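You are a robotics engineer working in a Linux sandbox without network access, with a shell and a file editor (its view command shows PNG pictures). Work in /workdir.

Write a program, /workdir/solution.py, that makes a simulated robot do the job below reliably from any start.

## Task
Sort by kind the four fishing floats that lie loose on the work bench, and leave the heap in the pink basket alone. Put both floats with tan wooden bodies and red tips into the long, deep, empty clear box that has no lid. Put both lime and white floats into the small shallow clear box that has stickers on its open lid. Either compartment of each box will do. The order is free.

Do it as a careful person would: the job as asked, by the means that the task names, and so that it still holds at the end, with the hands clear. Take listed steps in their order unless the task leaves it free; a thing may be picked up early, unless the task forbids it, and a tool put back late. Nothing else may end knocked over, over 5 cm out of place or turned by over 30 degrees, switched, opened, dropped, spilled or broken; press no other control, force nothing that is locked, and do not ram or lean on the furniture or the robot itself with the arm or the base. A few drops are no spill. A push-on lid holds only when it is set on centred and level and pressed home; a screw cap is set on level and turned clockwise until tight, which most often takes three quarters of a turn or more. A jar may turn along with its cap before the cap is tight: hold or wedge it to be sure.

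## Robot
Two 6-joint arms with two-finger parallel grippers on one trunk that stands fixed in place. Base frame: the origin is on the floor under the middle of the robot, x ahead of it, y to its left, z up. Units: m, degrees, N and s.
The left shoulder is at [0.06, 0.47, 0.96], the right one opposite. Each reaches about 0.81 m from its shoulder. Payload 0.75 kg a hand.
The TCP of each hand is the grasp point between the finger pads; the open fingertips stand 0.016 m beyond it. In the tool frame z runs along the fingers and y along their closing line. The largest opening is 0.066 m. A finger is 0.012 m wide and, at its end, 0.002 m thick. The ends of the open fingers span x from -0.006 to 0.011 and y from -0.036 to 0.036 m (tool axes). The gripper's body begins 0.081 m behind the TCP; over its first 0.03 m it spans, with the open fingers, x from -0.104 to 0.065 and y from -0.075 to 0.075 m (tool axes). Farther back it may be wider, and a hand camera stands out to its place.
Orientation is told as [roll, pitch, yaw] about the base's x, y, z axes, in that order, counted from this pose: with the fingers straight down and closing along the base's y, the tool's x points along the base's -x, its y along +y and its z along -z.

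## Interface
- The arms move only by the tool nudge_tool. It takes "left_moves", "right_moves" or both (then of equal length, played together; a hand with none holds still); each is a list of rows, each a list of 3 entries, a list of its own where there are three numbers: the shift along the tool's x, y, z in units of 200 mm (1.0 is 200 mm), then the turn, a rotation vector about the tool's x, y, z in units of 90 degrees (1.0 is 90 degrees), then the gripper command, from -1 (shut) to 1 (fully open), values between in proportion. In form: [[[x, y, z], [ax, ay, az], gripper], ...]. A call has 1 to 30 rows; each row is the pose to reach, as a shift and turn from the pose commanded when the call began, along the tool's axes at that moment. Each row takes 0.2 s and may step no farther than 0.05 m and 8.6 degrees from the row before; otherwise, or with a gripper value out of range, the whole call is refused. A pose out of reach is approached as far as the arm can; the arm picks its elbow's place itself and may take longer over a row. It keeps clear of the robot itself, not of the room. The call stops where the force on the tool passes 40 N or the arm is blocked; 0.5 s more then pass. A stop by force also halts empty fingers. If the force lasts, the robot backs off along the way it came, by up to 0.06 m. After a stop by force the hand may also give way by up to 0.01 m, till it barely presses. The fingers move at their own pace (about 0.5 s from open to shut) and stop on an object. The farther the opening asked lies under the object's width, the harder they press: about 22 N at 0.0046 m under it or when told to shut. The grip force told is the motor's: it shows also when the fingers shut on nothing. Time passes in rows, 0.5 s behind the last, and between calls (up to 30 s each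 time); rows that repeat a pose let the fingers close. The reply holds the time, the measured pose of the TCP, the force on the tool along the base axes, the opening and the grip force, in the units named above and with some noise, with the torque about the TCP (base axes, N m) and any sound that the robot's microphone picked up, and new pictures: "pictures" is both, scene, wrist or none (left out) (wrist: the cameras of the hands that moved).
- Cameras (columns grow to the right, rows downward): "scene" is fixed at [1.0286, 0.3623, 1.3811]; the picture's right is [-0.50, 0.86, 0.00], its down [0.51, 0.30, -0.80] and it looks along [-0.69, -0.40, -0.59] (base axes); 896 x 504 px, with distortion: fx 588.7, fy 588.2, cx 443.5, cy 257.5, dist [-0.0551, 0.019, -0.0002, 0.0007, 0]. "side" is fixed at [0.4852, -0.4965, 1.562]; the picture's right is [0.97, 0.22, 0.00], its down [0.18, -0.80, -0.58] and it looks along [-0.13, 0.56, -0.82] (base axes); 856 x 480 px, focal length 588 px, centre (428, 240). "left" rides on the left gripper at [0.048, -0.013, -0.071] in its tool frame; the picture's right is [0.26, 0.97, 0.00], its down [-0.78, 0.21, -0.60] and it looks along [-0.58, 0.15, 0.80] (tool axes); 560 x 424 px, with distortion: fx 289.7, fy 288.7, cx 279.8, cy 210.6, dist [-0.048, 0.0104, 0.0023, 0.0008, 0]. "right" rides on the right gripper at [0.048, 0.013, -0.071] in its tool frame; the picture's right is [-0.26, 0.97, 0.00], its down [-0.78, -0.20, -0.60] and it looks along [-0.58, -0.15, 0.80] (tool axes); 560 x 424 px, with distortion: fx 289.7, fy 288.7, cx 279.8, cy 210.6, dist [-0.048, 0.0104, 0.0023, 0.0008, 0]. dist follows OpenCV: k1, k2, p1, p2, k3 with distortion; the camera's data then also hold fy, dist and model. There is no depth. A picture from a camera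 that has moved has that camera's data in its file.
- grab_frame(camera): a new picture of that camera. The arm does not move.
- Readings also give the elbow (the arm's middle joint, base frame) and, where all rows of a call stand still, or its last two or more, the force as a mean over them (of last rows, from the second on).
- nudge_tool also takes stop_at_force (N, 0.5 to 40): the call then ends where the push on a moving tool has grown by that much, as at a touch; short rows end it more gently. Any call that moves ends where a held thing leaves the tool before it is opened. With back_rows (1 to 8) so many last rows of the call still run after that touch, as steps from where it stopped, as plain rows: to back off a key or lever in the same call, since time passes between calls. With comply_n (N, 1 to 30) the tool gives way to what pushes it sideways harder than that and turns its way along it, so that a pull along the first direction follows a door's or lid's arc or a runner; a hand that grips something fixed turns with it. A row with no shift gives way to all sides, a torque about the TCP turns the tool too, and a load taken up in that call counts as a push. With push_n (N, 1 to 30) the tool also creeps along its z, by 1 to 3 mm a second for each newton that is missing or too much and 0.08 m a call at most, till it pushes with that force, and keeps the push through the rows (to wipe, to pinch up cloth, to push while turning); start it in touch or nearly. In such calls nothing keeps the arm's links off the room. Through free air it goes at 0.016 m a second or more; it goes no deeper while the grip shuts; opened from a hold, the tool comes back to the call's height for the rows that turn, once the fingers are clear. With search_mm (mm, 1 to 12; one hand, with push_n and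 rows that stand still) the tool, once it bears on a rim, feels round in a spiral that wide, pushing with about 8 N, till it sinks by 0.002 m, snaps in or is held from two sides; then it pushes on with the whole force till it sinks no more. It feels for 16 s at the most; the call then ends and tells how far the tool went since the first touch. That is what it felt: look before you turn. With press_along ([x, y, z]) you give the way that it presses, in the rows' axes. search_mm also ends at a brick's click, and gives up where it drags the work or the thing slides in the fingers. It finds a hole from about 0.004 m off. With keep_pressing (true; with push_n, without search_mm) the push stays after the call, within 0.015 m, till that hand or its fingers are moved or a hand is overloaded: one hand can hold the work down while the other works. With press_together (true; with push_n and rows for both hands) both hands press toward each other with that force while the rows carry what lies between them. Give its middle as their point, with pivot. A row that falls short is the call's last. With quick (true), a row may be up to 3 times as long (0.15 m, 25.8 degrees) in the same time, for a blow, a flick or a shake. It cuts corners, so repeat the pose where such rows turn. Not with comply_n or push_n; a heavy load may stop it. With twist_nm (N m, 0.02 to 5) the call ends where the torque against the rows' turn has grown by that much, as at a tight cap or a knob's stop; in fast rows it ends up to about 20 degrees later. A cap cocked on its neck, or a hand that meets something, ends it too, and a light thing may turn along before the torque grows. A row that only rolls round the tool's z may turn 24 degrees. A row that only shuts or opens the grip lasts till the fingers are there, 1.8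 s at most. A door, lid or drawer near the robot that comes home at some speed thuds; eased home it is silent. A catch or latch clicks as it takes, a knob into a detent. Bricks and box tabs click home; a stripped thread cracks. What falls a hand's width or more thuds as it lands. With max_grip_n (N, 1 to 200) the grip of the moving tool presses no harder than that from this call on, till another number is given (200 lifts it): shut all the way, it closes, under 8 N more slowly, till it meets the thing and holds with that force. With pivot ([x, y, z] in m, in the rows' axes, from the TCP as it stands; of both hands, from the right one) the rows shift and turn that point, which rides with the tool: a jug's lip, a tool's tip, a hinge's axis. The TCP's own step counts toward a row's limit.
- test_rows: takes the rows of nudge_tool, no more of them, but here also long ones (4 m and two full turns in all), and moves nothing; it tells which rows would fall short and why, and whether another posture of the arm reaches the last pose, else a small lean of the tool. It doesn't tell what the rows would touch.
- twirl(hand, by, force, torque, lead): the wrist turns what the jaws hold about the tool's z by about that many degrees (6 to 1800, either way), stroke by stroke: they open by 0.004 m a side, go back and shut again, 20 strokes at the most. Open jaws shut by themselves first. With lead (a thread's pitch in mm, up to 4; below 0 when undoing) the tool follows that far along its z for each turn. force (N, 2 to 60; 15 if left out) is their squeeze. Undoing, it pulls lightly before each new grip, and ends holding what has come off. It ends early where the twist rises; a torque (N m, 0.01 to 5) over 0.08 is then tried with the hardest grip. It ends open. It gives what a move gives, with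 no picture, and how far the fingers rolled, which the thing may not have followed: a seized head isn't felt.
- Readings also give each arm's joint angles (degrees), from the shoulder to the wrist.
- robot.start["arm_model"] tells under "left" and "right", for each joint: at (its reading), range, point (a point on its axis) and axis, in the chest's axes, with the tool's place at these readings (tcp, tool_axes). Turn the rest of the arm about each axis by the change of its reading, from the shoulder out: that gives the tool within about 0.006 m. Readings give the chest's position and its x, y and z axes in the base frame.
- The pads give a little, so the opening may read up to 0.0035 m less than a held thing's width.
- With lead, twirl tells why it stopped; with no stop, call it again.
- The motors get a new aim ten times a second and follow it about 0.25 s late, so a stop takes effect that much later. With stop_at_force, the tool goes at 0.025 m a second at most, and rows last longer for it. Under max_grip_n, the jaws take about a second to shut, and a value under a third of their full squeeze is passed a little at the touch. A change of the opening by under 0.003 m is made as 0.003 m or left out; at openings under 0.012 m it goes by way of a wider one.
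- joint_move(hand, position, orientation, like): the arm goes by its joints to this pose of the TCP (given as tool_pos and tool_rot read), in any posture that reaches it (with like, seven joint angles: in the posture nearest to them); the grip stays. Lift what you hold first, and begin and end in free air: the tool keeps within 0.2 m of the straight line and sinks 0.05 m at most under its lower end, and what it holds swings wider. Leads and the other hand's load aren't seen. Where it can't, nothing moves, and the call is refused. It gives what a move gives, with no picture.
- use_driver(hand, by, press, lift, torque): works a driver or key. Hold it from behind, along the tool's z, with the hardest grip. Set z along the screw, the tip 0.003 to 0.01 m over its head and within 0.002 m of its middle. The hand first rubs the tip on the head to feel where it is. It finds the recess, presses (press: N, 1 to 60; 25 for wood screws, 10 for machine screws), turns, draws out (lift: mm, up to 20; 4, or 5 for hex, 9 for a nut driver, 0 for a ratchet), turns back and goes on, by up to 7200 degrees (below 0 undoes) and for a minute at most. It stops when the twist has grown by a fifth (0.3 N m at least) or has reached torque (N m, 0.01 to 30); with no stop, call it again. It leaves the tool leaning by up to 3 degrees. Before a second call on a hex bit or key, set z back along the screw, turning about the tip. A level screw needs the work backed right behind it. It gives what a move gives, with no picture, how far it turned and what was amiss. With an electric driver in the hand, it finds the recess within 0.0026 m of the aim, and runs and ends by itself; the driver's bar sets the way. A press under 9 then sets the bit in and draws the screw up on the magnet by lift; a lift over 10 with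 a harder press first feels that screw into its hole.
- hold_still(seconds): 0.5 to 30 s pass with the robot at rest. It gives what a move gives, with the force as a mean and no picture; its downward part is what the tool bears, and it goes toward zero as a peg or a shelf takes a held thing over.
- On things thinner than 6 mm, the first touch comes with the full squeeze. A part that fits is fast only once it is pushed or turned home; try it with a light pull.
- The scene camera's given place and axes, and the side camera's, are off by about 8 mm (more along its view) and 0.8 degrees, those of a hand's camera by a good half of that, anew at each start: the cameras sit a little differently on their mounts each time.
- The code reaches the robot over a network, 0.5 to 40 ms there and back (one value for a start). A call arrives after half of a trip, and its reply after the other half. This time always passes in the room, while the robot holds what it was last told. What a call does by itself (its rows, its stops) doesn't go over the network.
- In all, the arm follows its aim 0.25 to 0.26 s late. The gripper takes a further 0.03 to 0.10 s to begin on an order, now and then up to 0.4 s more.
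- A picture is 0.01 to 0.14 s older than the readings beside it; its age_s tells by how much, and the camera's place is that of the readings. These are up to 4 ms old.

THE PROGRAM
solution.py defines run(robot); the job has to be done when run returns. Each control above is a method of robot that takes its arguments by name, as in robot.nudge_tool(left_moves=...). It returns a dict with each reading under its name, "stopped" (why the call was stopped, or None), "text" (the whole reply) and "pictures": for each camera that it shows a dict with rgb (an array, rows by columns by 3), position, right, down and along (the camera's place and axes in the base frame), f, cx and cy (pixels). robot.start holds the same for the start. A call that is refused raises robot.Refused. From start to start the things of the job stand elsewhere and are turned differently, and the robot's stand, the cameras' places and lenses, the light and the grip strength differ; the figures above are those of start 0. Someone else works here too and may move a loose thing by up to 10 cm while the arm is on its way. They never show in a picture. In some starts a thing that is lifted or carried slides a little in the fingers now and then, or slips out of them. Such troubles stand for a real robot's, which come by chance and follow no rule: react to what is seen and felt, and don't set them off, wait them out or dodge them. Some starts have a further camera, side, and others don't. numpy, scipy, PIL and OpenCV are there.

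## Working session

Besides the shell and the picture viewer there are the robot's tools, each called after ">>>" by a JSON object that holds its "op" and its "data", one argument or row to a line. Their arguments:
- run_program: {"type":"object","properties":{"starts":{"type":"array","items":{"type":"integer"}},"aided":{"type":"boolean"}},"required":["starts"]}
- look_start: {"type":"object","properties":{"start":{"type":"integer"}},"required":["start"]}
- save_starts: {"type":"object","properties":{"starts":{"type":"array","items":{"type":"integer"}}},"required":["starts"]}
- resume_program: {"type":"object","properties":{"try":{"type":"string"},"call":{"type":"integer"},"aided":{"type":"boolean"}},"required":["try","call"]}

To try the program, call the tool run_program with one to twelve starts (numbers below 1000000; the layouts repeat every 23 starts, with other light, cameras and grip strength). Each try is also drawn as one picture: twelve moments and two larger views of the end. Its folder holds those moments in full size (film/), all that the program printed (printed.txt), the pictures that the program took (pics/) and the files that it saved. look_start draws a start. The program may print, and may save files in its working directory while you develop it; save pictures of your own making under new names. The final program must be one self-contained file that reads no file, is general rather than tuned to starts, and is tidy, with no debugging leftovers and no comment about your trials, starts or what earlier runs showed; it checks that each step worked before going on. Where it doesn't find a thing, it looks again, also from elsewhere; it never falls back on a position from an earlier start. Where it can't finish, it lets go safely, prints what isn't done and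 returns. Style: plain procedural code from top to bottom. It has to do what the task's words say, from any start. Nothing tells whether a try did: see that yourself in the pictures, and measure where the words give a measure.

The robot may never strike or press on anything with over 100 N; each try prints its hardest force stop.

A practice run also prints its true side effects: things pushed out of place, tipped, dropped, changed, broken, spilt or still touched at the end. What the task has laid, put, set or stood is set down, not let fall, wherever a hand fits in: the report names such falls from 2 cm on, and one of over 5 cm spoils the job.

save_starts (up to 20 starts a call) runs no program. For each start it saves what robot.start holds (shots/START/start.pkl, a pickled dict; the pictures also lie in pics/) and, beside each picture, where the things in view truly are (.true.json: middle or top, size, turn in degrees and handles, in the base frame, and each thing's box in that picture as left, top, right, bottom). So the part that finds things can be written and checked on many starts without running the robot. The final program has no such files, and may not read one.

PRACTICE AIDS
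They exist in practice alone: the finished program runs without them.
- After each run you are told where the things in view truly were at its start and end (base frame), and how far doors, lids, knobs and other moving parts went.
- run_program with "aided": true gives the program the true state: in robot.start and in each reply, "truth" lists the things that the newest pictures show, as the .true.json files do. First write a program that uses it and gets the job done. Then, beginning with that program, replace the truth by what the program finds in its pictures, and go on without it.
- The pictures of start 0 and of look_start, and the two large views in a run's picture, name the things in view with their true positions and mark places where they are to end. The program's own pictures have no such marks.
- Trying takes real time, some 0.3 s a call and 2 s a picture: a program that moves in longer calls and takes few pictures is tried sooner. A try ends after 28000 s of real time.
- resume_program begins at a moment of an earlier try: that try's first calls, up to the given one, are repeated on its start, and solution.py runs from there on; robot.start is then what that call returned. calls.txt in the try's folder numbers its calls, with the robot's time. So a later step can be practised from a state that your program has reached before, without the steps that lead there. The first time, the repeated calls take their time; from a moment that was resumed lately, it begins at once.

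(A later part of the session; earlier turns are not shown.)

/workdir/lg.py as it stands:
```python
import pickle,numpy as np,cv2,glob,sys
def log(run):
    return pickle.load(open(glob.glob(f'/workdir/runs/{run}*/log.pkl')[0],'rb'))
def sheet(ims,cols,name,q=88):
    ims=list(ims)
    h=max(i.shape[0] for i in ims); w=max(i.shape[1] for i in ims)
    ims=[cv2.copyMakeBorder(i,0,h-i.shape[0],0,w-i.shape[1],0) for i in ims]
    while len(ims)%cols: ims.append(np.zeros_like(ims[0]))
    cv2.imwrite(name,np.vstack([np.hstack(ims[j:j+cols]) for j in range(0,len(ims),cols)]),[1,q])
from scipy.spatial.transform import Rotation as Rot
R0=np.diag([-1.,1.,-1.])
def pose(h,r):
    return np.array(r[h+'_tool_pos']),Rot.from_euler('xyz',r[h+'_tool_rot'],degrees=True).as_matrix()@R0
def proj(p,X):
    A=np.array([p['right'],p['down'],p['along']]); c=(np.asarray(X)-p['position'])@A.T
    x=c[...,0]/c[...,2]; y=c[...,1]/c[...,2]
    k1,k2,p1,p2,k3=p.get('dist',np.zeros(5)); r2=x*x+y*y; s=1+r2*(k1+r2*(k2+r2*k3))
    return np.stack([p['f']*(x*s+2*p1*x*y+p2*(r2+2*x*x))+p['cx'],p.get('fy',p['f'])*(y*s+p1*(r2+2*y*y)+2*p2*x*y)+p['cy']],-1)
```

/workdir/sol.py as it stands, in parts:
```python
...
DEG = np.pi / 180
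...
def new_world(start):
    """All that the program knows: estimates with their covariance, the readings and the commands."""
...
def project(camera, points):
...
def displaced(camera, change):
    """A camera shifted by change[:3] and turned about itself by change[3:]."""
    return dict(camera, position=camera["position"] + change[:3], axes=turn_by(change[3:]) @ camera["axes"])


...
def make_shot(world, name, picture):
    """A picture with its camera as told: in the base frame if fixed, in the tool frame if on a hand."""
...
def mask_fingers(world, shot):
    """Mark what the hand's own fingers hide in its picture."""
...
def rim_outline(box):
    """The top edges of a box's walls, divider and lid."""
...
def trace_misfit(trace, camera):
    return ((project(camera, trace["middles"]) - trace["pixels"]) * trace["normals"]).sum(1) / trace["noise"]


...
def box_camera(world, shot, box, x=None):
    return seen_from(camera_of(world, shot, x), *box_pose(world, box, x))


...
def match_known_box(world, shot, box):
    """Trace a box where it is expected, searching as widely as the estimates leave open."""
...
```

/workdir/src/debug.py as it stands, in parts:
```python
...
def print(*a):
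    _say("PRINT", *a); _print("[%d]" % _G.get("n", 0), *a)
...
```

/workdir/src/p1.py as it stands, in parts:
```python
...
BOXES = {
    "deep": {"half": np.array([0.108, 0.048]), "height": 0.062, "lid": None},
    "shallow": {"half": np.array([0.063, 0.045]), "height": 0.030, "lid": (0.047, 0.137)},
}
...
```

```bash
cd /workdir
cat > tr.sh <<'EOF'
#!/bin/bash
# tr.sh RUNDIR [from to]
grep -v "match_known\|absorb_box\|search_box" /workdir/runs/$1*/trace.txt | sed 's/ dq \[[^]]*\]//; s/ ([0-9.]*s)$//; s/  */ /g' | awk -F'[][ ]+' -v a=${2:-0} -v b=${3:-9999} '($2>=a && $2<=b) || $2==""' | cut -c1-170
EOF
chmod +x tr.sh; ./tr.sh 008_start3 0 132
```

```text
[ 0 0.0] TRUTH wooden float [0.61, 0.206, 0.766] -113.0 4
[ 0 0.0] TRUTH deep sorting box [0.622, 0.085, 0.791] -135.0 0
[ 0 0.0] TRUTH wooden float [0.495, 0.205, 0.766] 57.0 4
[ 0 0.0] TRUTH large lime float [0.444, -0.06, 0.767] 10.0 4
[ 0 0.0] TRUTH labelled sorting box [0.516, -0.164, 0.775] -134.0 0
[ 0 0.0] TRUTH large lime float [0.283, -0.048, 0.767] 142.0 4
[ 3 5.5] drive left n16 at [ 332. 420. 1000.] err [ 1.6 -0.2 -0.4] F [-8.0, 1.9, -1.0] w 0.0660
[ 4 9.6] drive right n17 at [ 312. -400. 1000.] err [1.5 0.2 0.4] F [13.6, 5.8, 3.7] w 0.0660
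[ 7 19.2] drive left n17 at [512. 169. 983.] err [-0.4 0.4 0.6] F [-24.1, 17.1, -9.6] w 0.0660
[ 9 22.8] TRUTH swivel box [0.932, 0.06, 0.777] -132.0 0
[ 9 22.8] drive left n14 at [594. 206. 941.] err [-0.7 0.2 -1.1] F [-28.1, 12.9, -3.8] w 0.0660
[ 12 29.5] drive left n27 at [514. 76. 912.] err [-0.1 0.6 -0.6] F [-23.3, 21.5, -4.2] w 0.0660
[ 13 29.5] calibrate_mount True [ 0.3 2.8 -4. -0.4 0.1 0.1]
[ 13 29.5] calibrate left [-1.5 -0.2 -0.3 4.7 -0.2 -1.3 6.9 -3.9 1. 0.1 2.7 -4.1 -0.5 0.2 0.1]
[ 14 35.6] drive left n20 at [ 331. 421. 1001.] err [1. 1.3 0.7] F [13.4, -3.7, 2.0] w 0.0660
[ 15 38.4] drive right n10 at [ 406. -245. 989.] err [-0.9 0.5 -0.7] F [-12.5, -8.2, -5.1] w 0.0660
[ 17 41.9] drive right n14 at [ 429. -140. 960.] err [-0.6 -0.6 0.1] F [-16.4, -14.6, -4.4] w 0.0660
[ 20 48.6] drive right n27 at [ 512. -268. 931.] err [-0.6 0.3 0.8] F [-17.6, -6.6, -1.7] w 0.0660
[ 21 48.6] calibrate_mount True [-2.2 0.1 -1.1 -0.2 0. 0.3]
[ 21 48.6] calibrate right [-0.9 0.3 -0.3 1.4 0.1 1.6 3.5 -2.8 3. -2.3 0.2 -1.1 -0.1 0.1 0.3]
[ 21 48.6] see_floats scene lime [448.5 -66.3 766.4] 8 L0.90 S0.7 | wooden [504.4 199.6 766.4] 57 L0.85 S0.6 | wooden [619.8 201.4 766.4] 246 L0.82 S0.5 | lime [294.1 -54
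[ 21 48.6] see_floats side lime [291.6 -53.9 766.4] 143 L0.89 S0.6 | lime [448. -65.9 766.4] 9 L0.87 S0.6 | wooden [502.1 200.1 766.4] 56 L0.82 S0.5 | wooden [618.1 202.4
[ 21 48.6] plan_transfer right g 0.0 [ 0. 2. -2. 29.] r 1.7 shallow [-17. -1. -3. 35. -1. 4.] fall 5
[ 22 57.8] drive right n23 at [405. -76. 905.] err [-0. 0.1 0.3] F [-13.8, -17.3, -0.9] w 0.0660
[ 23 57.8] see_floats right lime [448.5 -66.6 766.4] 11 L0.91 S0.6
[ 23 57.8] plan_grasp right g 0.0 [ 0. 2. -2. 29.]
[ 24 61.1] drive right n11 at [453. -66. 815.] err [0.6 0.4 0.4] F [0.9, 1.6, 5.9] w 0.0290
[ 25 61.1] see_floats right lime [448.8 -67.3 766.4] 12 L0.91 S0.7
[ 25 61.1] plan_grasp right g 0.0 [ 0. 2. -2. 29.]
[ 26 63.1] drive right n5 at [452. -67. 793.] err [-0.1 -0.1 0.9] F [2.2, 2.7, 6.0] w 0.0290
[ 27 64.0] drive right n1 at [452. -67. 784.] err [-0.5 -0.5 -1. ] F [-2.4, -2.6, 4.7] w 0.0290
[ 28 65.0] drive right n1 at [453. -67. 780.] err [ 0.2 -0.1 0.8] F [2.2, 3.7, 5.6] w 0.0290
[ 29 65.9] drive right n1 at [453. -67. 779.] err [ 0.2 -0. 2.6] F [1.2, 1.8, 7.9] w 0.0291
[ 30 66.8] drive right n1 at [453. -67. 778.] err [0.2 0.1 5.5] F [-1.6, 0.0, 11.2] w 0.0292
[ 31 68.1] lower short 9.8
[ 32 70.2] TRUTH large lime float [0.444, -0.063, 0.767] 10.0 4
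[ 32 70.2] set_fingers right 0.000 -> 0.0120 11.9N z 778.5
[ 33 71.7] TRUTH large lime float [0.444, -0.063, 0.794] 10.0 4
[ 33 71.7] drive right n4 at [452. -67. 806.] err [-0.3 -0.5 -0.7] F [-0.5, 0.4, -9.7] w 0.0120
[ 34 71.7] see_held_float (array([ 4. , -0. , 10.2]), array([-1. , -0. , 0.03])) -> (array([ 6.5, 0. , 10.3]), array([-0.99, -0.06, -0.08]), np.float64(0.89))
[ 34 71.7] plan_release r 1.6 shallow [-16. -0. -1. 35. -1. 5.] fall 5
[ 34 71.7] carry_height 0.825
[ 35 76.1] TRUTH large lime float [0.496, -0.188, 0.813] 15.0 3
[ 35 76.1] drive right n17 at [ 504. -193. 825.] err [ 0.1 -1.2 -0.2] F [19.2, 13.3, -6.4] w 0.0120
[ 36 76.1] see_held_float (array([ 6.5, 0. , 10.3]), array([-0.99, -0.06, -0.08])) -> (array([ 6.4, 0. , 10.1]), array([-0.99, -0.05, -0.09]), np.float64(0.88))
[ 36 76.1] plan_release r 1.5 shallow [-17. -0. -0. 35. -1. 5.] fall 5
[ 37 77.8] TRUTH large lime float [0.496, -0.188, 0.805] 14.0 3
[ 37 77.8] drive right n4 at [ 504. -192. 817.] err [ 0.1 -0.1 -0.4] F [-1.6, -0.7, 5.1] w 0.0120
[ 38 78.8] TRUTH large lime float [0.496, -0.188, 0.797] 14.0 3
[ 38 78.8] drive right n1 at [ 504. -192. 808.] err [ 0.2 -0. 0.4] F [2.7, 2.1, 4.6] w 0.0120
[ 39 79.7] TRUTH large lime float [0.496, -0.188, 0.79] 14.0 3
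[ 39 79.7] drive right n1 at [ 505. -192. 801.] err [0.5 0.3 0.5] F [0.2, 1.5, 5.1] w 0.0120
[ 40 80.6] TRUTH large lime float [0.497, -0.188, 0.785] 14.0 3
[ 40 80.6] drive right n1 at [ 505. -192. 796.] err [0.8 0.2 0.3] F [2.5, 2.4, 5.4] w 0.0120
[ 41 81.5] TRUTH large lime float [0.497, -0.188, 0.783] 14.0 3
[ 41 81.5] drive right n1 at [ 505. -192. 794.] err [0.7 0.2 1.8] F [3.7, 2.4, 5.4] w 0.0120
[ 42 82.4] TRUTH large lime float [0.497, -0.187, 0.779] 14.0 3
[ 42 82.4] drive right n1 at [ 505. -192. 790.] err [1. 0.4 1.2] F [3.6, 1.7, 5.2] w 0.0120
[ 43 83.3] TRUTH large lime float [0.497, -0.188, 0.776] 14.0 3
[ 43 83.3] drive right n1 at [ 505. -192. 787.] err [0.4 0.1 1. ] F [2.6, 0.7, 6.0] w 0.0120
[ 44 84.3] TRUTH large lime float [0.497, -0.188, 0.774] 14.0 3
[ 44 84.3] drive right n1 at [ 505. -192. 785.] err [0.6 0.2 0.9] F [4.4, 1.9, 4.7] w 0.0120
[ 44 84.3] lower short 1.3
[ 45 85.6] TRUTH large lime float [0.496, -0.188, 0.77] 13.0 4
[ 45 85.6] set_fingers right 0.021 -> 0.0210 0.2N z 784.0
[ 46 88.1] drive right n9 at [ 505. -193. 868.] err [ 0.2 -1.6 -1.6] F [0.2, 0.8, -9.6] w 0.0210
[ 47 89.6] set_fingers right 0.066 -> 0.0660 0.1N z 870.5
[ 48 91.8] drive right n7 at [ 448. -220. 960.] err [ 0.5 -1. -0.4] F [17.9, 11.6, -1.3] w 0.0660
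[ 49 91.8] see_floats right lime [ 500.7 -193.1 766.4] 13 L0.92 S0.6
[ 49 91.8] PRINT a lime float is set down in the shallow box
[ 50 95.3] drive right n12 at [ 311. -401. 999.] err [ 1.1 -0.7 -1. ] F [12.3, 5.3, 1.8] w 0.0660
[ 52 95.3] see_floats scene lime [ 497.8 -195.5 766.4] 11 L0.90 S0.7 | wooden [503.7 200.3 766.4] 57 L0.85 S0.6 | wooden [619.4 202. 766.4] 245 L0.82 S0.5 | lime [293.5 -
[ 52 95.3] see_floats side lime [291.7 -54.1 766.4] 143 L0.89 S0.6 | lime [ 501.8 -197. 766.4] 10 L0.88 S0.6 | wooden [502.3 199.8 766.4] 55 L0.82 S0.5 | wooden [618.3 20
[ 52 95.3] plan_transfer left g 0.1 [ 1. -0. 1. 30.] r 4.2 deep [ -8. 1. 31. -55. -15. 2.] fall 11
[ 53 103.4] drive left n22 at [523. 234. 905.] err [-1.4 1.1 -2.3] F [-20.1, 11.6, -3.3] w 0.0660
[ 54 103.4] see_floats left wooden [502.2 198.7 766.4] 56 L0.94 S0.9 | wooden [618.3 201.2 766.4] 247 L0.92 S0.8
[ 54 103.4] plan_grasp left g 0.1 [ 1. -0. 1. 30.]
[ 55 107.5] drive left n11 at [500. 194. 815.] err [ 0.6 -0.8 1.3] F [5.3, -2.6, 5.3] w 0.0300
[ 56 107.5] see_floats left wooden [503. 198.6 766.4] 55 L0.91 S0.8
[ 56 107.5] plan_grasp left g 0.1 [ 1. -0. 1. 30.]
[ 57 109.4] drive left n5 at [500. 195. 790.] err [-0.2 -0.6 -0.8] F [2.8, -2.3, 4.5] w 0.0300
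[ 58 110.3] drive left n1 at [502. 196. 785.] err [ 0.6 -0.1 0.5] F [3.2, -3.2, 5.0] w 0.0300
[ 59 111.3] drive left n1 at [501. 196. 780.] err [0.3 0.5 0.3] F [3.5, -3.2, 5.2] w 0.0300
[ 60 112.2] drive left n1 at [501. 196. 778.] err [-0.2 0.7 2.1] F [2.0, -1.7, 7.5] w 0.0303
[ 61 113.1] drive left n1 at [501. 196. 778.] err [0. 0.6 5.1] F [-1.2, 0.4, 11.5] w 0.0307
[ 62 114.2] lower short 10.5
[ 63 116.3] TRUTH wooden float [0.496, 0.204, 0.766] 57.0 4
[ 63 116.3] set_fingers left 0.000 -> 0.0113 12.0N z 778.5
[ 64 117.8] TRUTH wooden float [0.495, 0.205, 0.793] 57.0 4
[ 64 117.8] drive left n4 at [500. 196. 805.] err [-0.3 0.8 -1.2] F [-2.8, 2.9, -8.0] w 0.0113
[ 65 117.8] see_held_float (array([4. , 0. , 9.7]), array([1. , 0. , 0.01])) -> (array([5.7, 0. , 7.4]), array([ 1. , -0.02, -0.09]), np.float64(0.92))
[ 65 117.8] plan_release r 3.5 deep [ -5. 0. 31. -56. -14. 2.] fall 8
[ 65 117.8] carry_height 0.860
[ 66 123.9] TRUTH wooden float [0.588, 0.05, 0.848] 128.0 24
[ 67 125.2] TRUTH wooden float [0.596, 0.034, 0.848] 136.0 27
[ 67 125.2] drive left n27 at [600. 32. 859.] err [-0.9 1.4 -1.1] F [-25.7, 22.2, 1.7] w 0.0112
[ 68 125.2] see_held_float (array([5.7, 0. , 7.4]), array([ 1. , -0.02, -0.09])) -> (array([4. , 0. , 4.5]), array([ 0.99, -0. , -0.15]), np.float64(0.81))
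[ 68 125.2] plan_release r 4.5 deep [ -6. 1. 32. -55. -14. 2.] fall 9
[ 69 127.0] TRUTH wooden float [0.599, 0.033, 0.844] 135.0 27
[ 69 127.0] drive left n4 at [602. 31. 854.] err [ 0.1 -0.1 1.9] F [5.7, -4.7, 5.7] w 0.0112
[ 70 128.0] TRUTH wooden float [0.598, 0.034, 0.835] 135.0 27
[ 70 128.0] drive left n1 at [601. 32. 844.] err [-0.6 0.8 1.5] F [7.1, -5.6, 4.1] w 0.0112
[ 71 128.9] TRUTH wooden float [0.598, 0.034, 0.825] 136.0 27
[ 71 128.9] drive left n1 at [601. 32. 835.] err [-0.3 0.5 1. ] F [3.6, -2.6, 5.0] w 0.0112
[ 72 129.8] TRUTH wooden float [0.598, 0.034, 0.816] 136.0 27
[ 72 129.8] drive left n1 at [601. 31. 826.] err [-0.7 0.4 0.6] F [6.8, -4.8, 4.8] w 0.0112
[ 73 130.7] TRUTH wooden float [0.598, 0.034, 0.808] 136.0 27
[ 73 130.7] drive left n1 at [602. 31. 817.] err [-0.1 0.4 1.4] F [6.0, -4.5, 4.9] w 0.0112
[ 74 131.6] TRUTH wooden float [0.597, 0.034, 0.798] 136.0 27
[ 74 131.6] drive left n1 at [600. 31. 808.] err [-1.4 0.2 1.3] F [6.9, -7.2, 5.5] w 0.0112
[ 75 132.6] TRUTH wooden float [0.596, 0.034, 0.789] 136.0 27
[ 75 132.6] drive left n1 at [600. 32. 799.] err [-1.9 0.9 -0.3] F [-4.7, 3.8, 4.4] w 0.0112
[ 76 133.5] TRUTH wooden float [0.596, 0.035, 0.781] 136.0 27
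[ 76 133.5] drive left n1 at [599. 32. 790.] err [-2.8 1.4 -3.4] F [-15.3, 13.4, 5.0] w 0.0112
[ 77 134.4] TRUTH wooden float [0.596, 0.034, 0.779] 136.0 27
[ 77 134.4] drive left n1 at [599. 32. 789.] err [-2.1 1.2 -1.4] F [-6.6, 5.7, 4.7] w 0.0112
[ 78 135.3] TRUTH wooden float [0.596, 0.034, 0.776] 136.0 26
[ 78 135.3] drive left n1 at [600. 32. 786.] err [-1.8 1. -1.4] F [-3.3, 4.1, 5.3] w 0.0112
[ 79 136.2] TRUTH wooden float [0.598, 0.034, 0.776] 136.0 26
[ 79 136.2] drive left n1 at [601. 31. 785.] err [-0.6 0.2 1.1] F [-25.7, 21.9, 5.1] w 0.0112
[ 80 137.1] TRUTH wooden float [0.598, 0.033, 0.775] 136.0 25
[ 80 137.1] drive left n1 at [601. 31. 784.] err [-0.2 -0.1 3.3] F [-19.0, 18.8, 5.6] w 0.0112
[ 80 137.1] lower short 1.4
[ 81 138.4] TRUTH wooden float [0.596, 0.039, 0.769] 133.0 4
[ 81 138.4] set_fingers left 0.021 -> 0.0212 0.0N z 782.9
[ 82 141.2] drive left n10 at [601. 31. 870.] err [-0.9 0.5 0.2] F [-0.6, 0.8, -8.5] w 0.0212
[ 83 142.5] set_fingers left 0.066 -> 0.0660 0.0N z 870.4
[ 84 145.1] drive left n9 at [537. 144. 950.] err [-2.3 0.6 0.7] F [4.6, -3.5, -5.1] w 0.0660
[ 85 145.1] see_floats left wooden [617.7 202.2 766.4] 248 L0.93 S0.7 | wooden [604.3 33.3 766.4] 133 L0.92 S0.7
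[ 85 145.1] PRINT a wooden float is set down in the deep box
[ 86 149.8] drive left n18 at [ 330. 420. 1001.] err [ 0.5 -0.4 1.1] F [13.0, -3.8, 2.7] w 0.0660
[ 88 149.8] see_floats scene lime [ 497.9 -196.1 766.4] 11 L0.90 S0.7 | wooden [603.5 32.7 766.4] 134 L0.86 S0.5 | wooden [619.9 201.5 766.4] 245 L0.81 S0.5 | lime [293.7
[ 88 149.8] see_floats side lime [291.9 -54.5 766.4] 142 L0.90 S0.6 | lime [ 502.3 -197.9 766.4] 11 L0.88 S0.6 | wooden [618.9 201.2 766.4] 250 L0.77 S0.4 | wooden [606.6
[ 88 149.8] plan_transfer right g 0.2 [ 1. -0. 1. 32.] r 1.9 shallow [-15. -10. 14. -35. 3. 1.] fall 4
[ 90 161.8] drive right n24 at [261. -31. 908.] err [-0.8 0.5 0.7] F [-7.0, -18.6, -2.1] w 0.0660
[ 91 161.8] see_floats right lime [292.4 -55.3 766.4] 142 L0.92 S0.6
[ 91 161.8] plan_grasp right g 0.2 [ 1. -0. 1. 32.]
[ 92 165.1] drive right n11 at [296. -58. 815.] err [0.6 0.1 1.3] F [0.2, 3.4, 5.9] w 0.0315
[ 93 165.1] see_floats right lime [293.3 -54.7 766.4] 145 L0.92 S0.7
[ 93 165.1] plan_grasp right g 0.2 [ 1. -0. 1. 32.]
[ 94 167.0] drive right n5 at [297. -57. 790.] err [ 0.5 0.2 -0.6] F [-0.7, 0.4, 4.8] w 0.0315
[ 95 168.0] drive right n1 at [296. -56. 785.] err [0.1 1.3 0.4] F [1.7, 2.6, 6.7] w 0.0315
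[ 96 168.9] drive right n1 at [296. -56. 780.] err [-0.3 0.9 -0.1] F [2.5, 1.2, 6.0] w 0.0315
[ 97 169.8] drive right n1 at [296. -56. 778.] err [-0.4 1.1 1.5] F [-0.6, -3.0, 9.2] w 0.0316
[ 98 170.7] drive right n1 at [296. -56. 778.] err [-0.2 1.4 4.5] F [2.6, 5.0, 14.8] w 0.0322
[ 99 171.8] lower short 9.8
[100 174.1] TRUTH large lime float [0.282, -0.048, 0.767] 142.0 4
[100 174.1] set_fingers right 0.000 -> 0.0120 13.3N z 778.2
[101 175.7] TRUTH large lime float [0.283, -0.049, 0.793] 142.0 4
[101 175.7] drive right n4 at [296. -57. 805.] err [-0.6 -0.2 -1.4] F [-1.2, 0.9, -8.6] w 0.0120
[102 175.7] see_held_float (array([4. , 0. , 9.7]), array([1. , 0. , 0.02])) -> (array([3.9, 0. , 8.2]), array([ 0.99, 0.05, -0.13]), np.float64(0.93))
[102 175.7] plan_release r 2.0 shallow [-14. -9. 14. -35. 3. 1.] fall 5
[102 175.7] carry_height 0.825
[103 181.3] TRUTH large lime float [0.505, -0.126, 0.813] -172.0 11
[104 183.0] TRUTH large lime float [0.539, -0.141, 0.813] -164.0 13
[104 183.0] drive right n29 at [ 549. -146. 826.] err [-0.7 0.3 0.9] F [-19.0, -14.0, 1.7] w 0.0120
[105 183.0] see_held_float (array([3.9, 0. , 8.2]), array([ 0.99, 0.05, -0.13])) -> (array([4.4, 0. , 7.7]), array([ 0.99, 0.04, -0.15]), np.float64(0.86))
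[106 188.1] TRUTH large lime float [0.386, -0.25, 0.918] -150.0 3
[106 188.1] drive right n17 at [ 397. -252. 930.] err [ 0.4 1.4 -0. ] F [13.3, 10.3, -2.7] w 0.0120
[107 188.1] see_held_float (array([4.4, 0. , 7.7]), array([ 0.99, 0.04, -0.15])) -> (array([3.1, 0. , 9.3]), array([0.92, 0.04, 0.38]), np.float64(0.83))
[107 188.1] plan_release r 3.4 shallow [-12. -9. 12. -35. 3. 1.] fall 13
[107 188.1] carry_height 0.835
[108 194.2] TRUTH large lime float [0.538, -0.141, 0.823] -162.0 12
[108 194.2] drive right n21 at [ 548. -146. 835.] err [-0.5 0.4 0.3] F [-18.2, -15.7, 1.4] w 0.0120
[109 194.2] see_held_float (array([3.1, 0. , 9.3]), array([0.92, 0.04, 0.38])) -> (array([ 2.7, 0. , 10.3]), array([0.94, 0.05, 0.33]), np.float64(0.86))
[110 199.1] TRUTH large lime float [0.386, -0.251, 0.916] -150.0 4
[110 199.1] drive right n16 at [ 398. -252. 928.] err [ 0.6 0.5 -2.1] F [14.7, 9.9, -3.6] w 0.0120
[111 199.1] see_held_float (array([ 2.7, 0. , 10.3]), array([0.94, 0.05, 0.33])) -> (array([ 2.7, 0. , 10.3]), array([0.93, 0.03, 0.38]), np.float64(0.84))
[111 199.1] plan_release r 3.1 shallow [-15. -8. 10. -34. 3. 1.] fall 12
[111 199.1] carry_height 0.835
[112 205.3] TRUTH large lime float [0.537, -0.141, 0.822] -164.0 10
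[112 205.3] drive right n21 at [ 547. -146. 835.] err [-0.8 0.4 -0.2] F [-19.7, -15.8, 2.2] w 0.0120
[113 205.3] see_held_float (array([ 2.7, 0. , 10.3]), array([0.93, 0.03, 0.38])) -> (array([ 2.2, 0. , 11.4]), array([0.95, 0.04, 0.31]), np.float64(0.86))
[114 210.1] TRUTH large lime float [0.386, -0.251, 0.917] -150.0 3
[114 210.1] drive right n16 at [ 397. -252. 929.] err [ 0.6 0.3 -0.7] F [13.3, 10.3, -3.0] w 0.0120
[115 210.1] see_held_float (array([ 2.2, 0. , 11.4]), array([0.95, 0.04, 0.31])) -> (array([2.9, 0. , 9.9]), array([0.93, 0.03, 0.37]), np.float64(0.84))
[115 210.1] plan_release r 2.9 shallow [-13. -8. 9. -34. 3. 1.] fall 11
[115 210.1] carry_height 0.835
[116 216.3] TRUTH large lime float [0.537, -0.14, 0.824] -163.0 9
[116 216.3] drive right n21 at [ 548. -145. 836.] err [-0.8 0.9 1.1] F [-20.0, -16.5, 0.7] w 0.0120
[117 216.3] see_held_float (array([2.9, 0. , 9.9]), array([0.93, 0.03, 0.37])) -> (array([ 2.9, 0. , 10.5]), array([0.94, 0.05, 0.34]), np.float64(0.86))
[117 216.3] plan_release r 2.6 shallow [-13. -8. 8. -34. 3. 1.] fall 10
[118 219.0] TRUTH large lime float [0.538, -0.142, 0.816] -163.0 8
[118 219.0] drive right n4 at [ 548. -147. 828.] err [ 0.3 -0. 1.2] F [2.3, 2.2, 4.8] w 0.0120
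[119 219.9] TRUTH large lime float [0.537, -0.142, 0.807] -163.0 8
[119 219.9] drive right n1 at [ 548. -146. 819.] err [0.3 0. 1. ] F [4.3, 2.1, 6.4] w 0.0120
[120 220.8] TRUTH large lime float [0.537, -0.142, 0.798] -163.0 8
[120 220.8] drive right n1 at [ 547. -146. 810.] err [-0.3 0.9 1.2] F [3.4, 2.2, 5.4] w 0.0120
[121 221.8] TRUTH large lime float [0.537, -0.142, 0.791] -163.0 8
[121 221.8] drive right n1 at [ 547. -146. 803.] err [-0.3 0.9 0.6] F [2.2, 2.4, 5.2] w 0.0120
[122 222.7] TRUTH large lime float [0.537, -0.141, 0.786] -163.0 8
[122 222.7] drive right n1 at [ 547. -145. 799.] err [-0.2 1.2 0.4] F [0.9, 1.4, 6.0] w 0.0120
[123 223.6] TRUTH large lime float [0.537, -0.142, 0.784] -163.0 8
[123 223.6] drive right n1 at [ 547. -146. 796.] err [-0.5 0.8 0.7] F [3.3, 1.6, 5.5] w 0.0120
[124 224.5] TRUTH large lime float [0.536, -0.142, 0.779] -163.0 8
[124 224.5] drive right n1 at [ 546. -146. 791.] err [-0.9 0.2 -1.1] F [-3.0, -3.0, 6.2] w 0.0119
[125 225.4] TRUTH large lime float [0.537, -0.142, 0.777] -163.0 8
[125 225.4] drive right n1 at [ 547. -146. 789.] err [-0.4 0.8 0.1] F [1.0, 1.1, 5.6] w 0.0119
[126 226.3] drive right n1 at [ 547. -146. 789.] err [-0.2 0.9 1. ] F [4.5, 3.0, 5.3] w 0.0119
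[126 226.3] lower short -0.2
[127 227.7] TRUTH large lime float [0.539, -0.146, 0.769] -164.0 33
[127 227.7] set_fingers right 0.021 -> 0.0209 0.1N z 787.7
[128 230.2] TRUTH large lime float [0.54, -0.146, 0.77] -165.0 45
[128 230.2] drive right n9 at [ 545. -145. 870.] err [-1.8 0.4 -0.5] F [1.4, 0.0, -8.6] w 0.0209
[129 231.7] set_fingers right 0.066 -> 0.0659 0.0N z 871.8
[130 234.3] drive right n9 at [ 447. -221. 959.] err [ 0.6 -0.5 -1.2] F [13.3, 9.9, -0.7] w 0.0659
[131 234.3] see_floats right lime [ 499.8 -194.1 766.4] 13 L0.91 S0.6 | lime [ 551.4 -150.8 766.4] 193 L0.93 S0.6 | wooden [607. 36.2 766.4] 129 L0.87 S0.2
[131 234.3] PRINT a lime float is set down in the shallow box
[132 238.7] drive right n12 at [ 310. -398. 999.] err [ 0.1 1.8 -0.7] F [13.7, 4.9, 0.8] w 0.0659
```

```bash
cd /workdir && grep "match_known\|search_box\|absorb" runs/008_start3/trace.txt | awk -F'[][ ]+' '$2>=34 && $2<=117' | grep -v "scene\|side" | cut -c1-120 | grep -v absorb | head -50; cat > hv.py <<'EOF'
import sys,cv2,numpy as np
from lg import log,sheet
L=log(sys.argv[1]); ims=[]
for n in map(int,sys.argv[2:]):
    for k,p in L[n][2]['pictures'].items():
        im=cv2.imdecode(p['rgb'],1)[...,::-1].copy(); cv2.putText(im,f'{n} {k}',(5,20),0,.6,(0,255,255),2); ims.append(im)
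sheet(ims,min(3,len(ims)),'v.jpg')
EOF
python hv.py 008_start3 102 105 107 109 36 68
```

```text
[ 36  76.1] match_known_box right deep 0/0 x0 0.00 (0.0s)
[ 36  76.1] match_known_box right shallow 29/31 x12 0.39 (0.1s)
[ 49  91.8] match_known_box right deep 30/30 x11 0.41 (0.1s)
[ 49  91.8] match_known_box right shallow 59/68 x26 0.78 (0.1s)
[ 54 103.4] match_known_box left deep 14/14 x4 0.26 (0.1s)
[ 54 103.4] match_known_box left shallow 28/35 x14 0.37 (0.1s)
[ 54 103.4] search_box left shallow 30/37 0.39 [ 523. -167. -134.] (0.7s)
[ 56 107.5] match_known_box left deep 0/0 x0 0.03 (0.0s)
[ 56 107.5] match_known_box left shallow 0/0 x0 0.00 (0.1s)
[ 68 125.2] match_known_box left deep 24/28 x12 0.32 (0.0s)
[ 68 125.2] match_known_box left shallow 7/12 x2 0.11 (0.1s)
[ 85 145.1] match_known_box left deep 43/48 x13 0.61 (0.1s)
[ 85 145.1] match_known_box left shallow 0/0 x0 0.01 (0.1s)
[ 91 161.8] match_known_box right deep 0/0 x0 0.00 (0.0s)
[ 91 161.8] match_known_box right shallow 67/75 x32 0.88 (0.1s)
[ 93 165.1] match_known_box right deep 0/0 x0 0.00 (0.0s)
[ 93 165.1] match_known_box right shallow 11/12 x4 0.16 (0.1s)
[105 183.0] match_known_box right deep 0/0 x0 0.01 (0.0s)
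[105 183.0] match_known_box right shallow 13/28 x4 0.13 (0.1s)
[105 183.0] search_box right shallow 16/37 0.18 [ 552. -111. -138.] (0.7s)
[107 188.1] match_known_box right deep 0/0 x0 0.00 (0.1s)
[107 188.1] match_known_box right shallow 16/26 x7 0.19 (0.1s)
[107 188.1] search_box right shallow 15/30 0.21 [ 578. -222.   47.] (0.7s)
[109 194.2] match_known_box right deep 0/0 x0 0.02 (0.0s)
[109 194.2] match_known_box right shallow 14/31 x4 0.15 (0.1s)
[109 194.2] search_box right shallow 20/39 0.22 [ 566. -128. -136.] (0.7s)
[111 199.1] match_known_box right deep 0/0 x0 0.00 (0.1s)
[111 199.1] match_known_box right shallow 16/26 x7 0.19 (0.1s)
[111 199.1] search_box right shallow 15/32 0.22 [ 578. -222.   47.] (0.8s)
[113 205.3] match_known_box right deep 0/0 x0 0.01 (0.0s)
[113 205.3] match_known_box right shallow 15/33 x4 0.15 (0.1s)
[113 205.3] search_box right shallow 20/32 0.19 [ 522. -172. -135.] (0.7s)
[115 210.1] match_known_box right deep 0/0 x0 0.00 (0.1s)
[115 210.1] match_known_box right shallow 16/25 x8 0.18 (0.1s)
[115 210.1] search_box right shallow 21/43 0.18 [ 382. -111. -135.] (0.8s)
[117 216.3] match_known_box right deep 0/0 x0 0.02 (0.0s)
[117 216.3] match_known_box right shallow 21/33 x5 0.19 (0.1s)
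[117 216.3] search_box right shallow 17/40 0.21 [ 563. -128. -131.] (0.8s)
```

View /workdir/v.jpg

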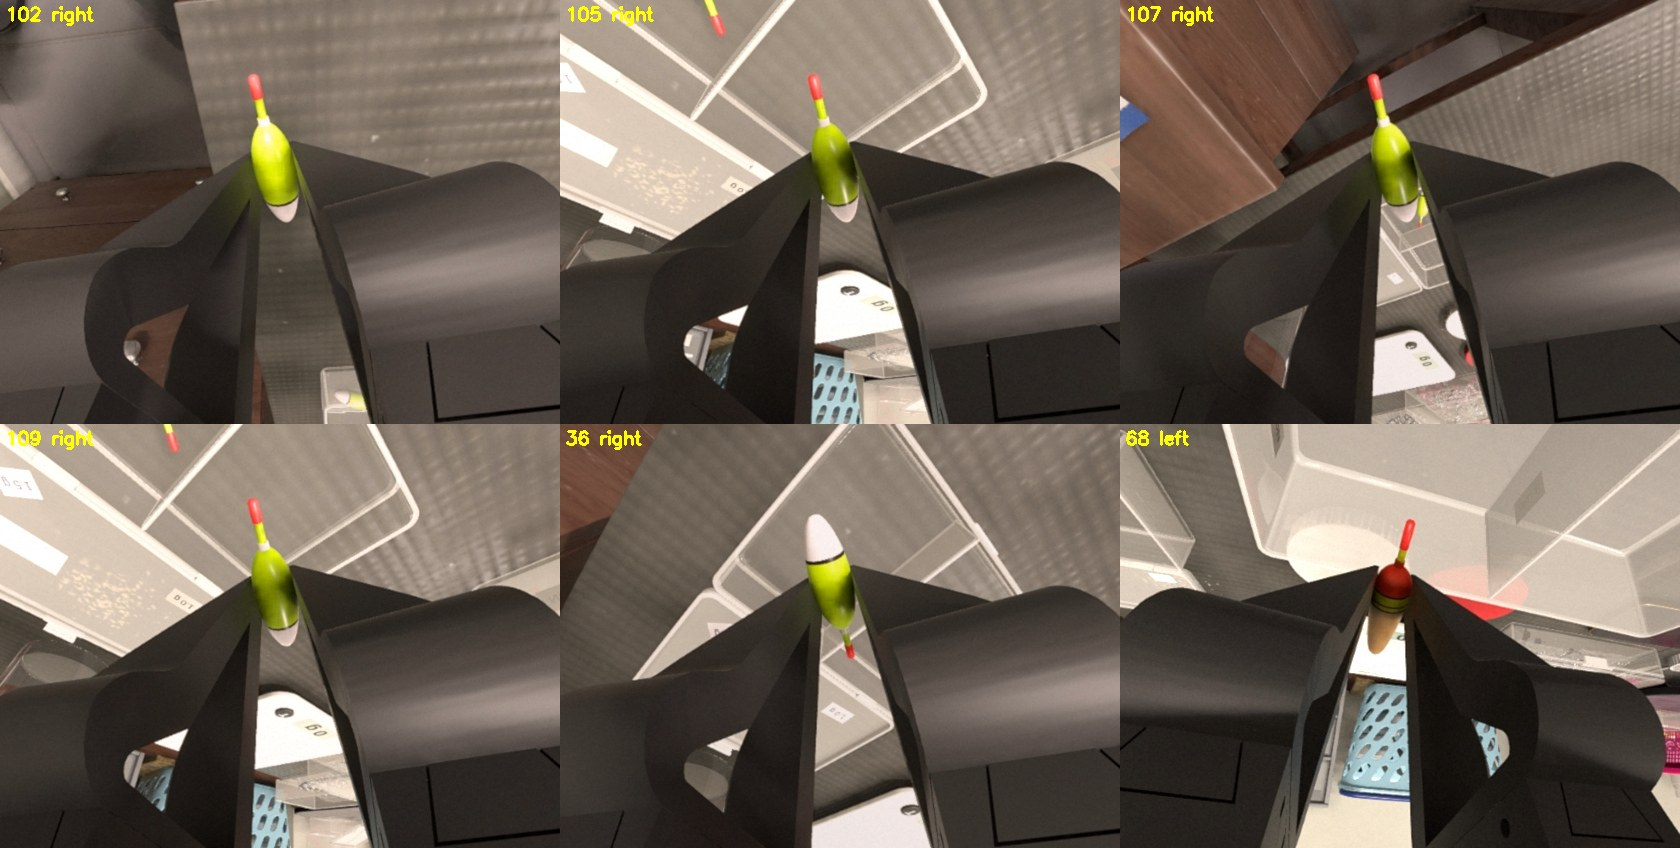

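```bash
cd /workdir
cat > rp.py <<'EOF'
import sys,cv2,numpy as np,functools
from lg import sheet
import lg
import sol as S
from sol import DEG
np.set_printoptions(suppress=True,linewidth=220,precision=2)
@functools.lru_cache(3)
def log(run): return lg.log(run)
def at(run,n,name=None):
    L=log(run); w=S.new_world(L[0][2])
    for k in range(n+1):
        if 'left_tool_pos' in L[k][2]: w['reading']=L[k][2]
    s=L[n][3]
    if s and len(s['x'])==len(w['x']):
        w['x']=s['x'].copy(); w['found']=set(s['found']); w['calibrated']=set(s['calibrated'])
        if s['cov'] is not None: w['cov']=s['cov'].copy()
    w['held']=s and s['held']
    ps=L[n][2]['pictures']; name=name or list(ps)[0]
    p=dict(ps[name],rgb=cv2.imdecode(ps[name]['rgb'],1))
    shot=S.make_shot(w,name,p)
    if name in S.HANDS: S.mask_fingers(w,shot)
    return w,shot,p['rgb'][...,::-1].copy()
def truth(run,n):
    T={}
    L=log(run)
    return L[n][2].get('truth') or []
def dots(im,px,col,z=1,r=2):
    for p in px:
        if np.isfinite(p).all() and abs(p).max()<5000: cv2.circle(im,tuple(np.rint((p+.5)*z-.5).astype(int).tolist()),r,col,-1)
def draw_trace(im,tr,box,z=1):
    dots(im,S.project(tr['camera'],S.rim_outline(box)[0]),(0,0,255),z)
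    if tr['count']: dots(im,tr['pixels'],(0,200,0),z)
if __name__=='__main__':
    ims=[]
    for n in map(int,sys.argv[3:]):
        w,shot,im=at(sys.argv[1],n); box=sys.argv[2]
        tr=S.match_known_box(w,shot,box); z=1.5
        im=cv2.resize(im,None,fx=z,fy=z)
        dots(im,S.project(S.box_camera(w,shot,box),S.rim_outline(box)[0]),(255,0,0),z,1)
        draw_trace(im,tr,box,z); cv2.putText(im,f"{n} {tr['count']}/{tr['expected']}",(5,20),0,.6,(0,0,0),2); ims.append(im[:420])
    sheet(ims,2,'v.jpg')
EOF
OMP_NUM_THREADS=1 python rp.py 008_start3 shallow 105 109 36 117
```

```text
(no output)
```

View /workdir/v.jpg

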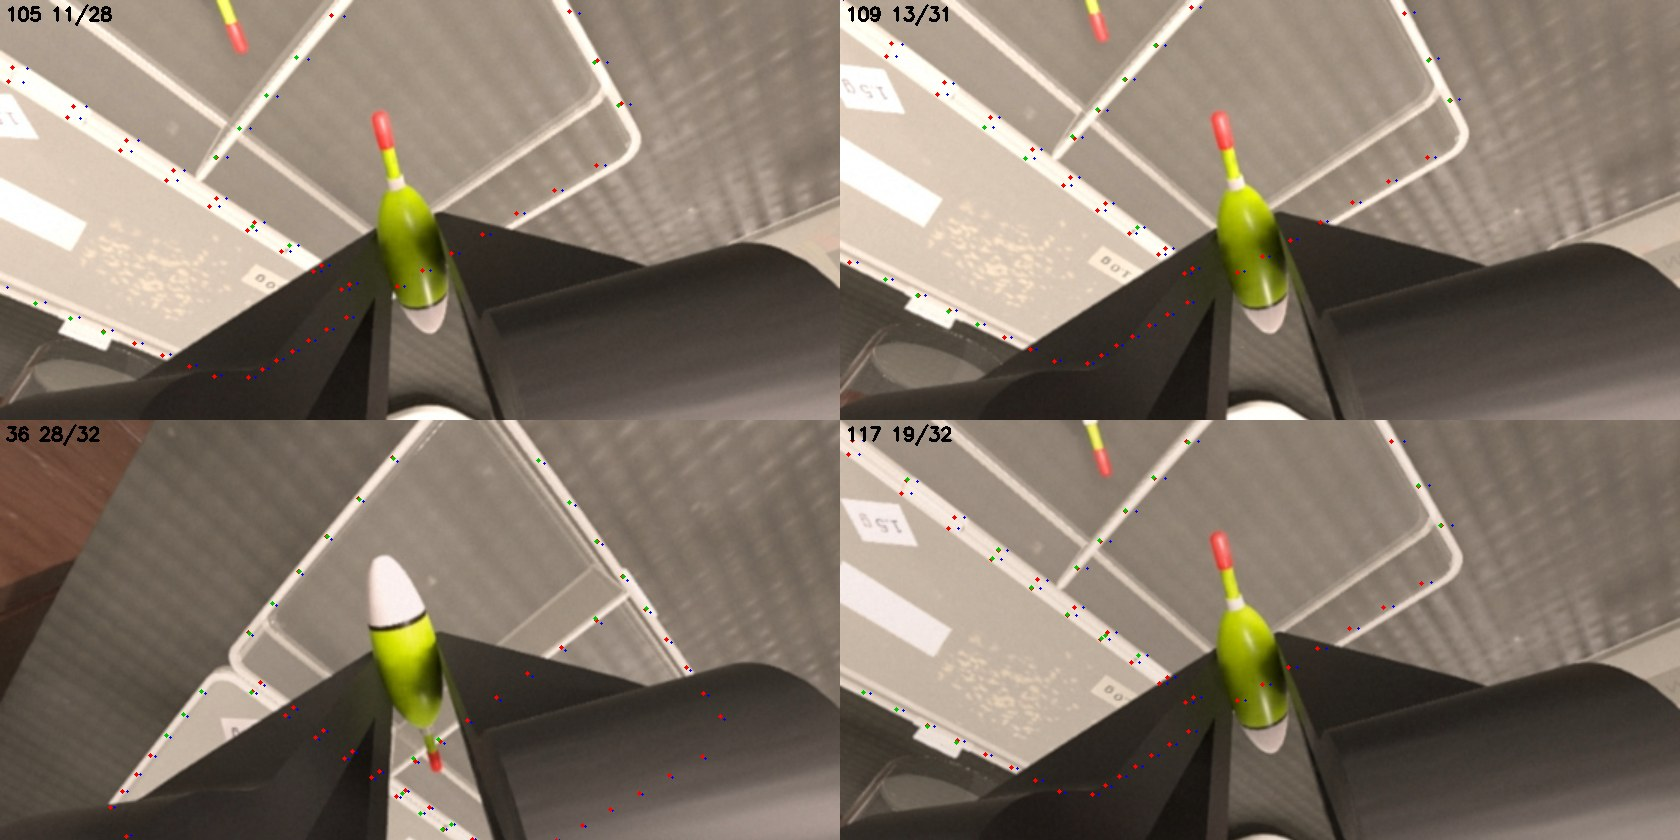

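```bash
cd /workdir && cat > ba.py <<'EOF'
from rp import *
from scipy.optimize import least_squares
import pickle
box=sys.argv[1]; obs=[]
M,SP=S.rim_outline(box)
x,y=S.BOXES[box]['half']-.001
def label(m,s):
    lw=abs(s[0])>abs(s[1])
    if not lw and abs(m[0])<.01: return 0
    lid=m[1]>y+.002
    if lw: return (1 if m[1]<0 else 2) if not lid else (5 if m[1]<.08 else 6)
    return (3 if m[0]<0 else 4) if not lid else (7 if m[0]<0 else 8)
for run in sys.argv[2:]:
    L=log(run)
    for n,e in enumerate(L):
        if e[0]=='grab_frame' and e[1]['camera'] in S.HANDS and box in e[3]['found'] and e[1]['camera'] in e[3]['calibrated']:
            w,shot,im=at(run,n); tr=S.match_known_box(w,shot,box)
            if tr['count']>=22 and tr['crossed']>=7:
                lab=np.array([label(m,SP[np.argmin(((M-m)**2).sum(1))]) for m in tr['middles']])
                obs.append((tr,lab,run,n,S.box_camera(w,shot,box)))
print(len(obs))
names='div y- y+ x- x+ lid0 lid1 lidx- lidx+'.split()
ax=np.array([0,1,1,0,0,1,1,0,0])
def res(p):
    out=[]
    for k,(tr,lab,_,_,c0) in enumerate(obs):
        m=tr['middles'].copy(); m[np.arange(len(m)),ax[lab]]+=p[lab]/1000; m[:,2]+=p[9+lab]/1000
        d=p[18+6*k:24+6*k]
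        cam=S.displaced(c0,d*np.r_[[.001]*3,[DEG]*3])
        out+=[S.trace_misfit(dict(tr,middles=m),cam)*2,d/np.r_[[2]*3,[.7]*3]]
    out.append(p[:18]/3)
    return np.concatenate(out)
r=least_squares(res,np.zeros(18+6*len(obs)),loss='soft_l1')
sd=np.sqrt(np.diag(np.linalg.inv(r.jac.T@r.jac)))
for i,nm in enumerate(names): print(nm,'shift %.1f+-%.1f  z %.1f+-%.1f'%(r.x[i],sd[i],r.x[9+i],sd[9+i]),sum((o[1]==i).sum() for o in obs))
D=r.x[18:].reshape(-1,6); print('cam',D.mean(0),D.std(0))
EOF
for b in shallow deep; do OMP_NUM_THREADS=1 python ba.py $b 008_start1 008_start2 008_start3; done
```

```text
20
div shift 1.0+-0.7  z -0.1+-0.8 68
y- shift -0.0+-0.7  z 0.9+-0.7 155
y+ shift -0.4+-0.8  z 1.6+-0.8 95
x- shift -1.3+-0.8  z 0.4+-0.7 97
x+ shift -0.6+-0.6  z -0.4+-0.9 106
lid0 shift -0.2+-0.8  z -0.6+-0.8 117
lid1 shift -1.4+-1.1  z 1.2+-1.1 54
lidx- shift -1.0+-0.8  z 0.7+-0.8 107
lidx+ shift -0.6+-0.6  z 0.5+-1.0 70
cam [ 0.04  0.15 -0.1  -0.16  0.01  0.06] [0.53 1.29 0.7  0.37 0.16 0.21]
29
div shift 1.1+-0.7  z 0.5+-0.6 160
y- shift -0.7+-0.8  z -0.3+-0.9 431
y+ shift -0.4+-0.6  z -0.0+-0.8 245
x- shift -0.3+-0.6  z 0.7+-0.6 89
x+ shift -1.3+-0.9  z 0.3+-0.7 144
lid0 shift 0.0+-3.0  z -0.0+-3.0 0
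lid1 shift 0.0+-3.0  z 0.0+-3.0 0
lidx- shift 0.0+-3.0  z -0.0+-3.0 0
lidx+ shift -0.0+-3.0  z 0.0+-3.0 0
cam [-0.01  0.04 -0.07  0.15  0.07  0.03] [0.71 0.72 0.69 0.31 0.14 0.23]
```

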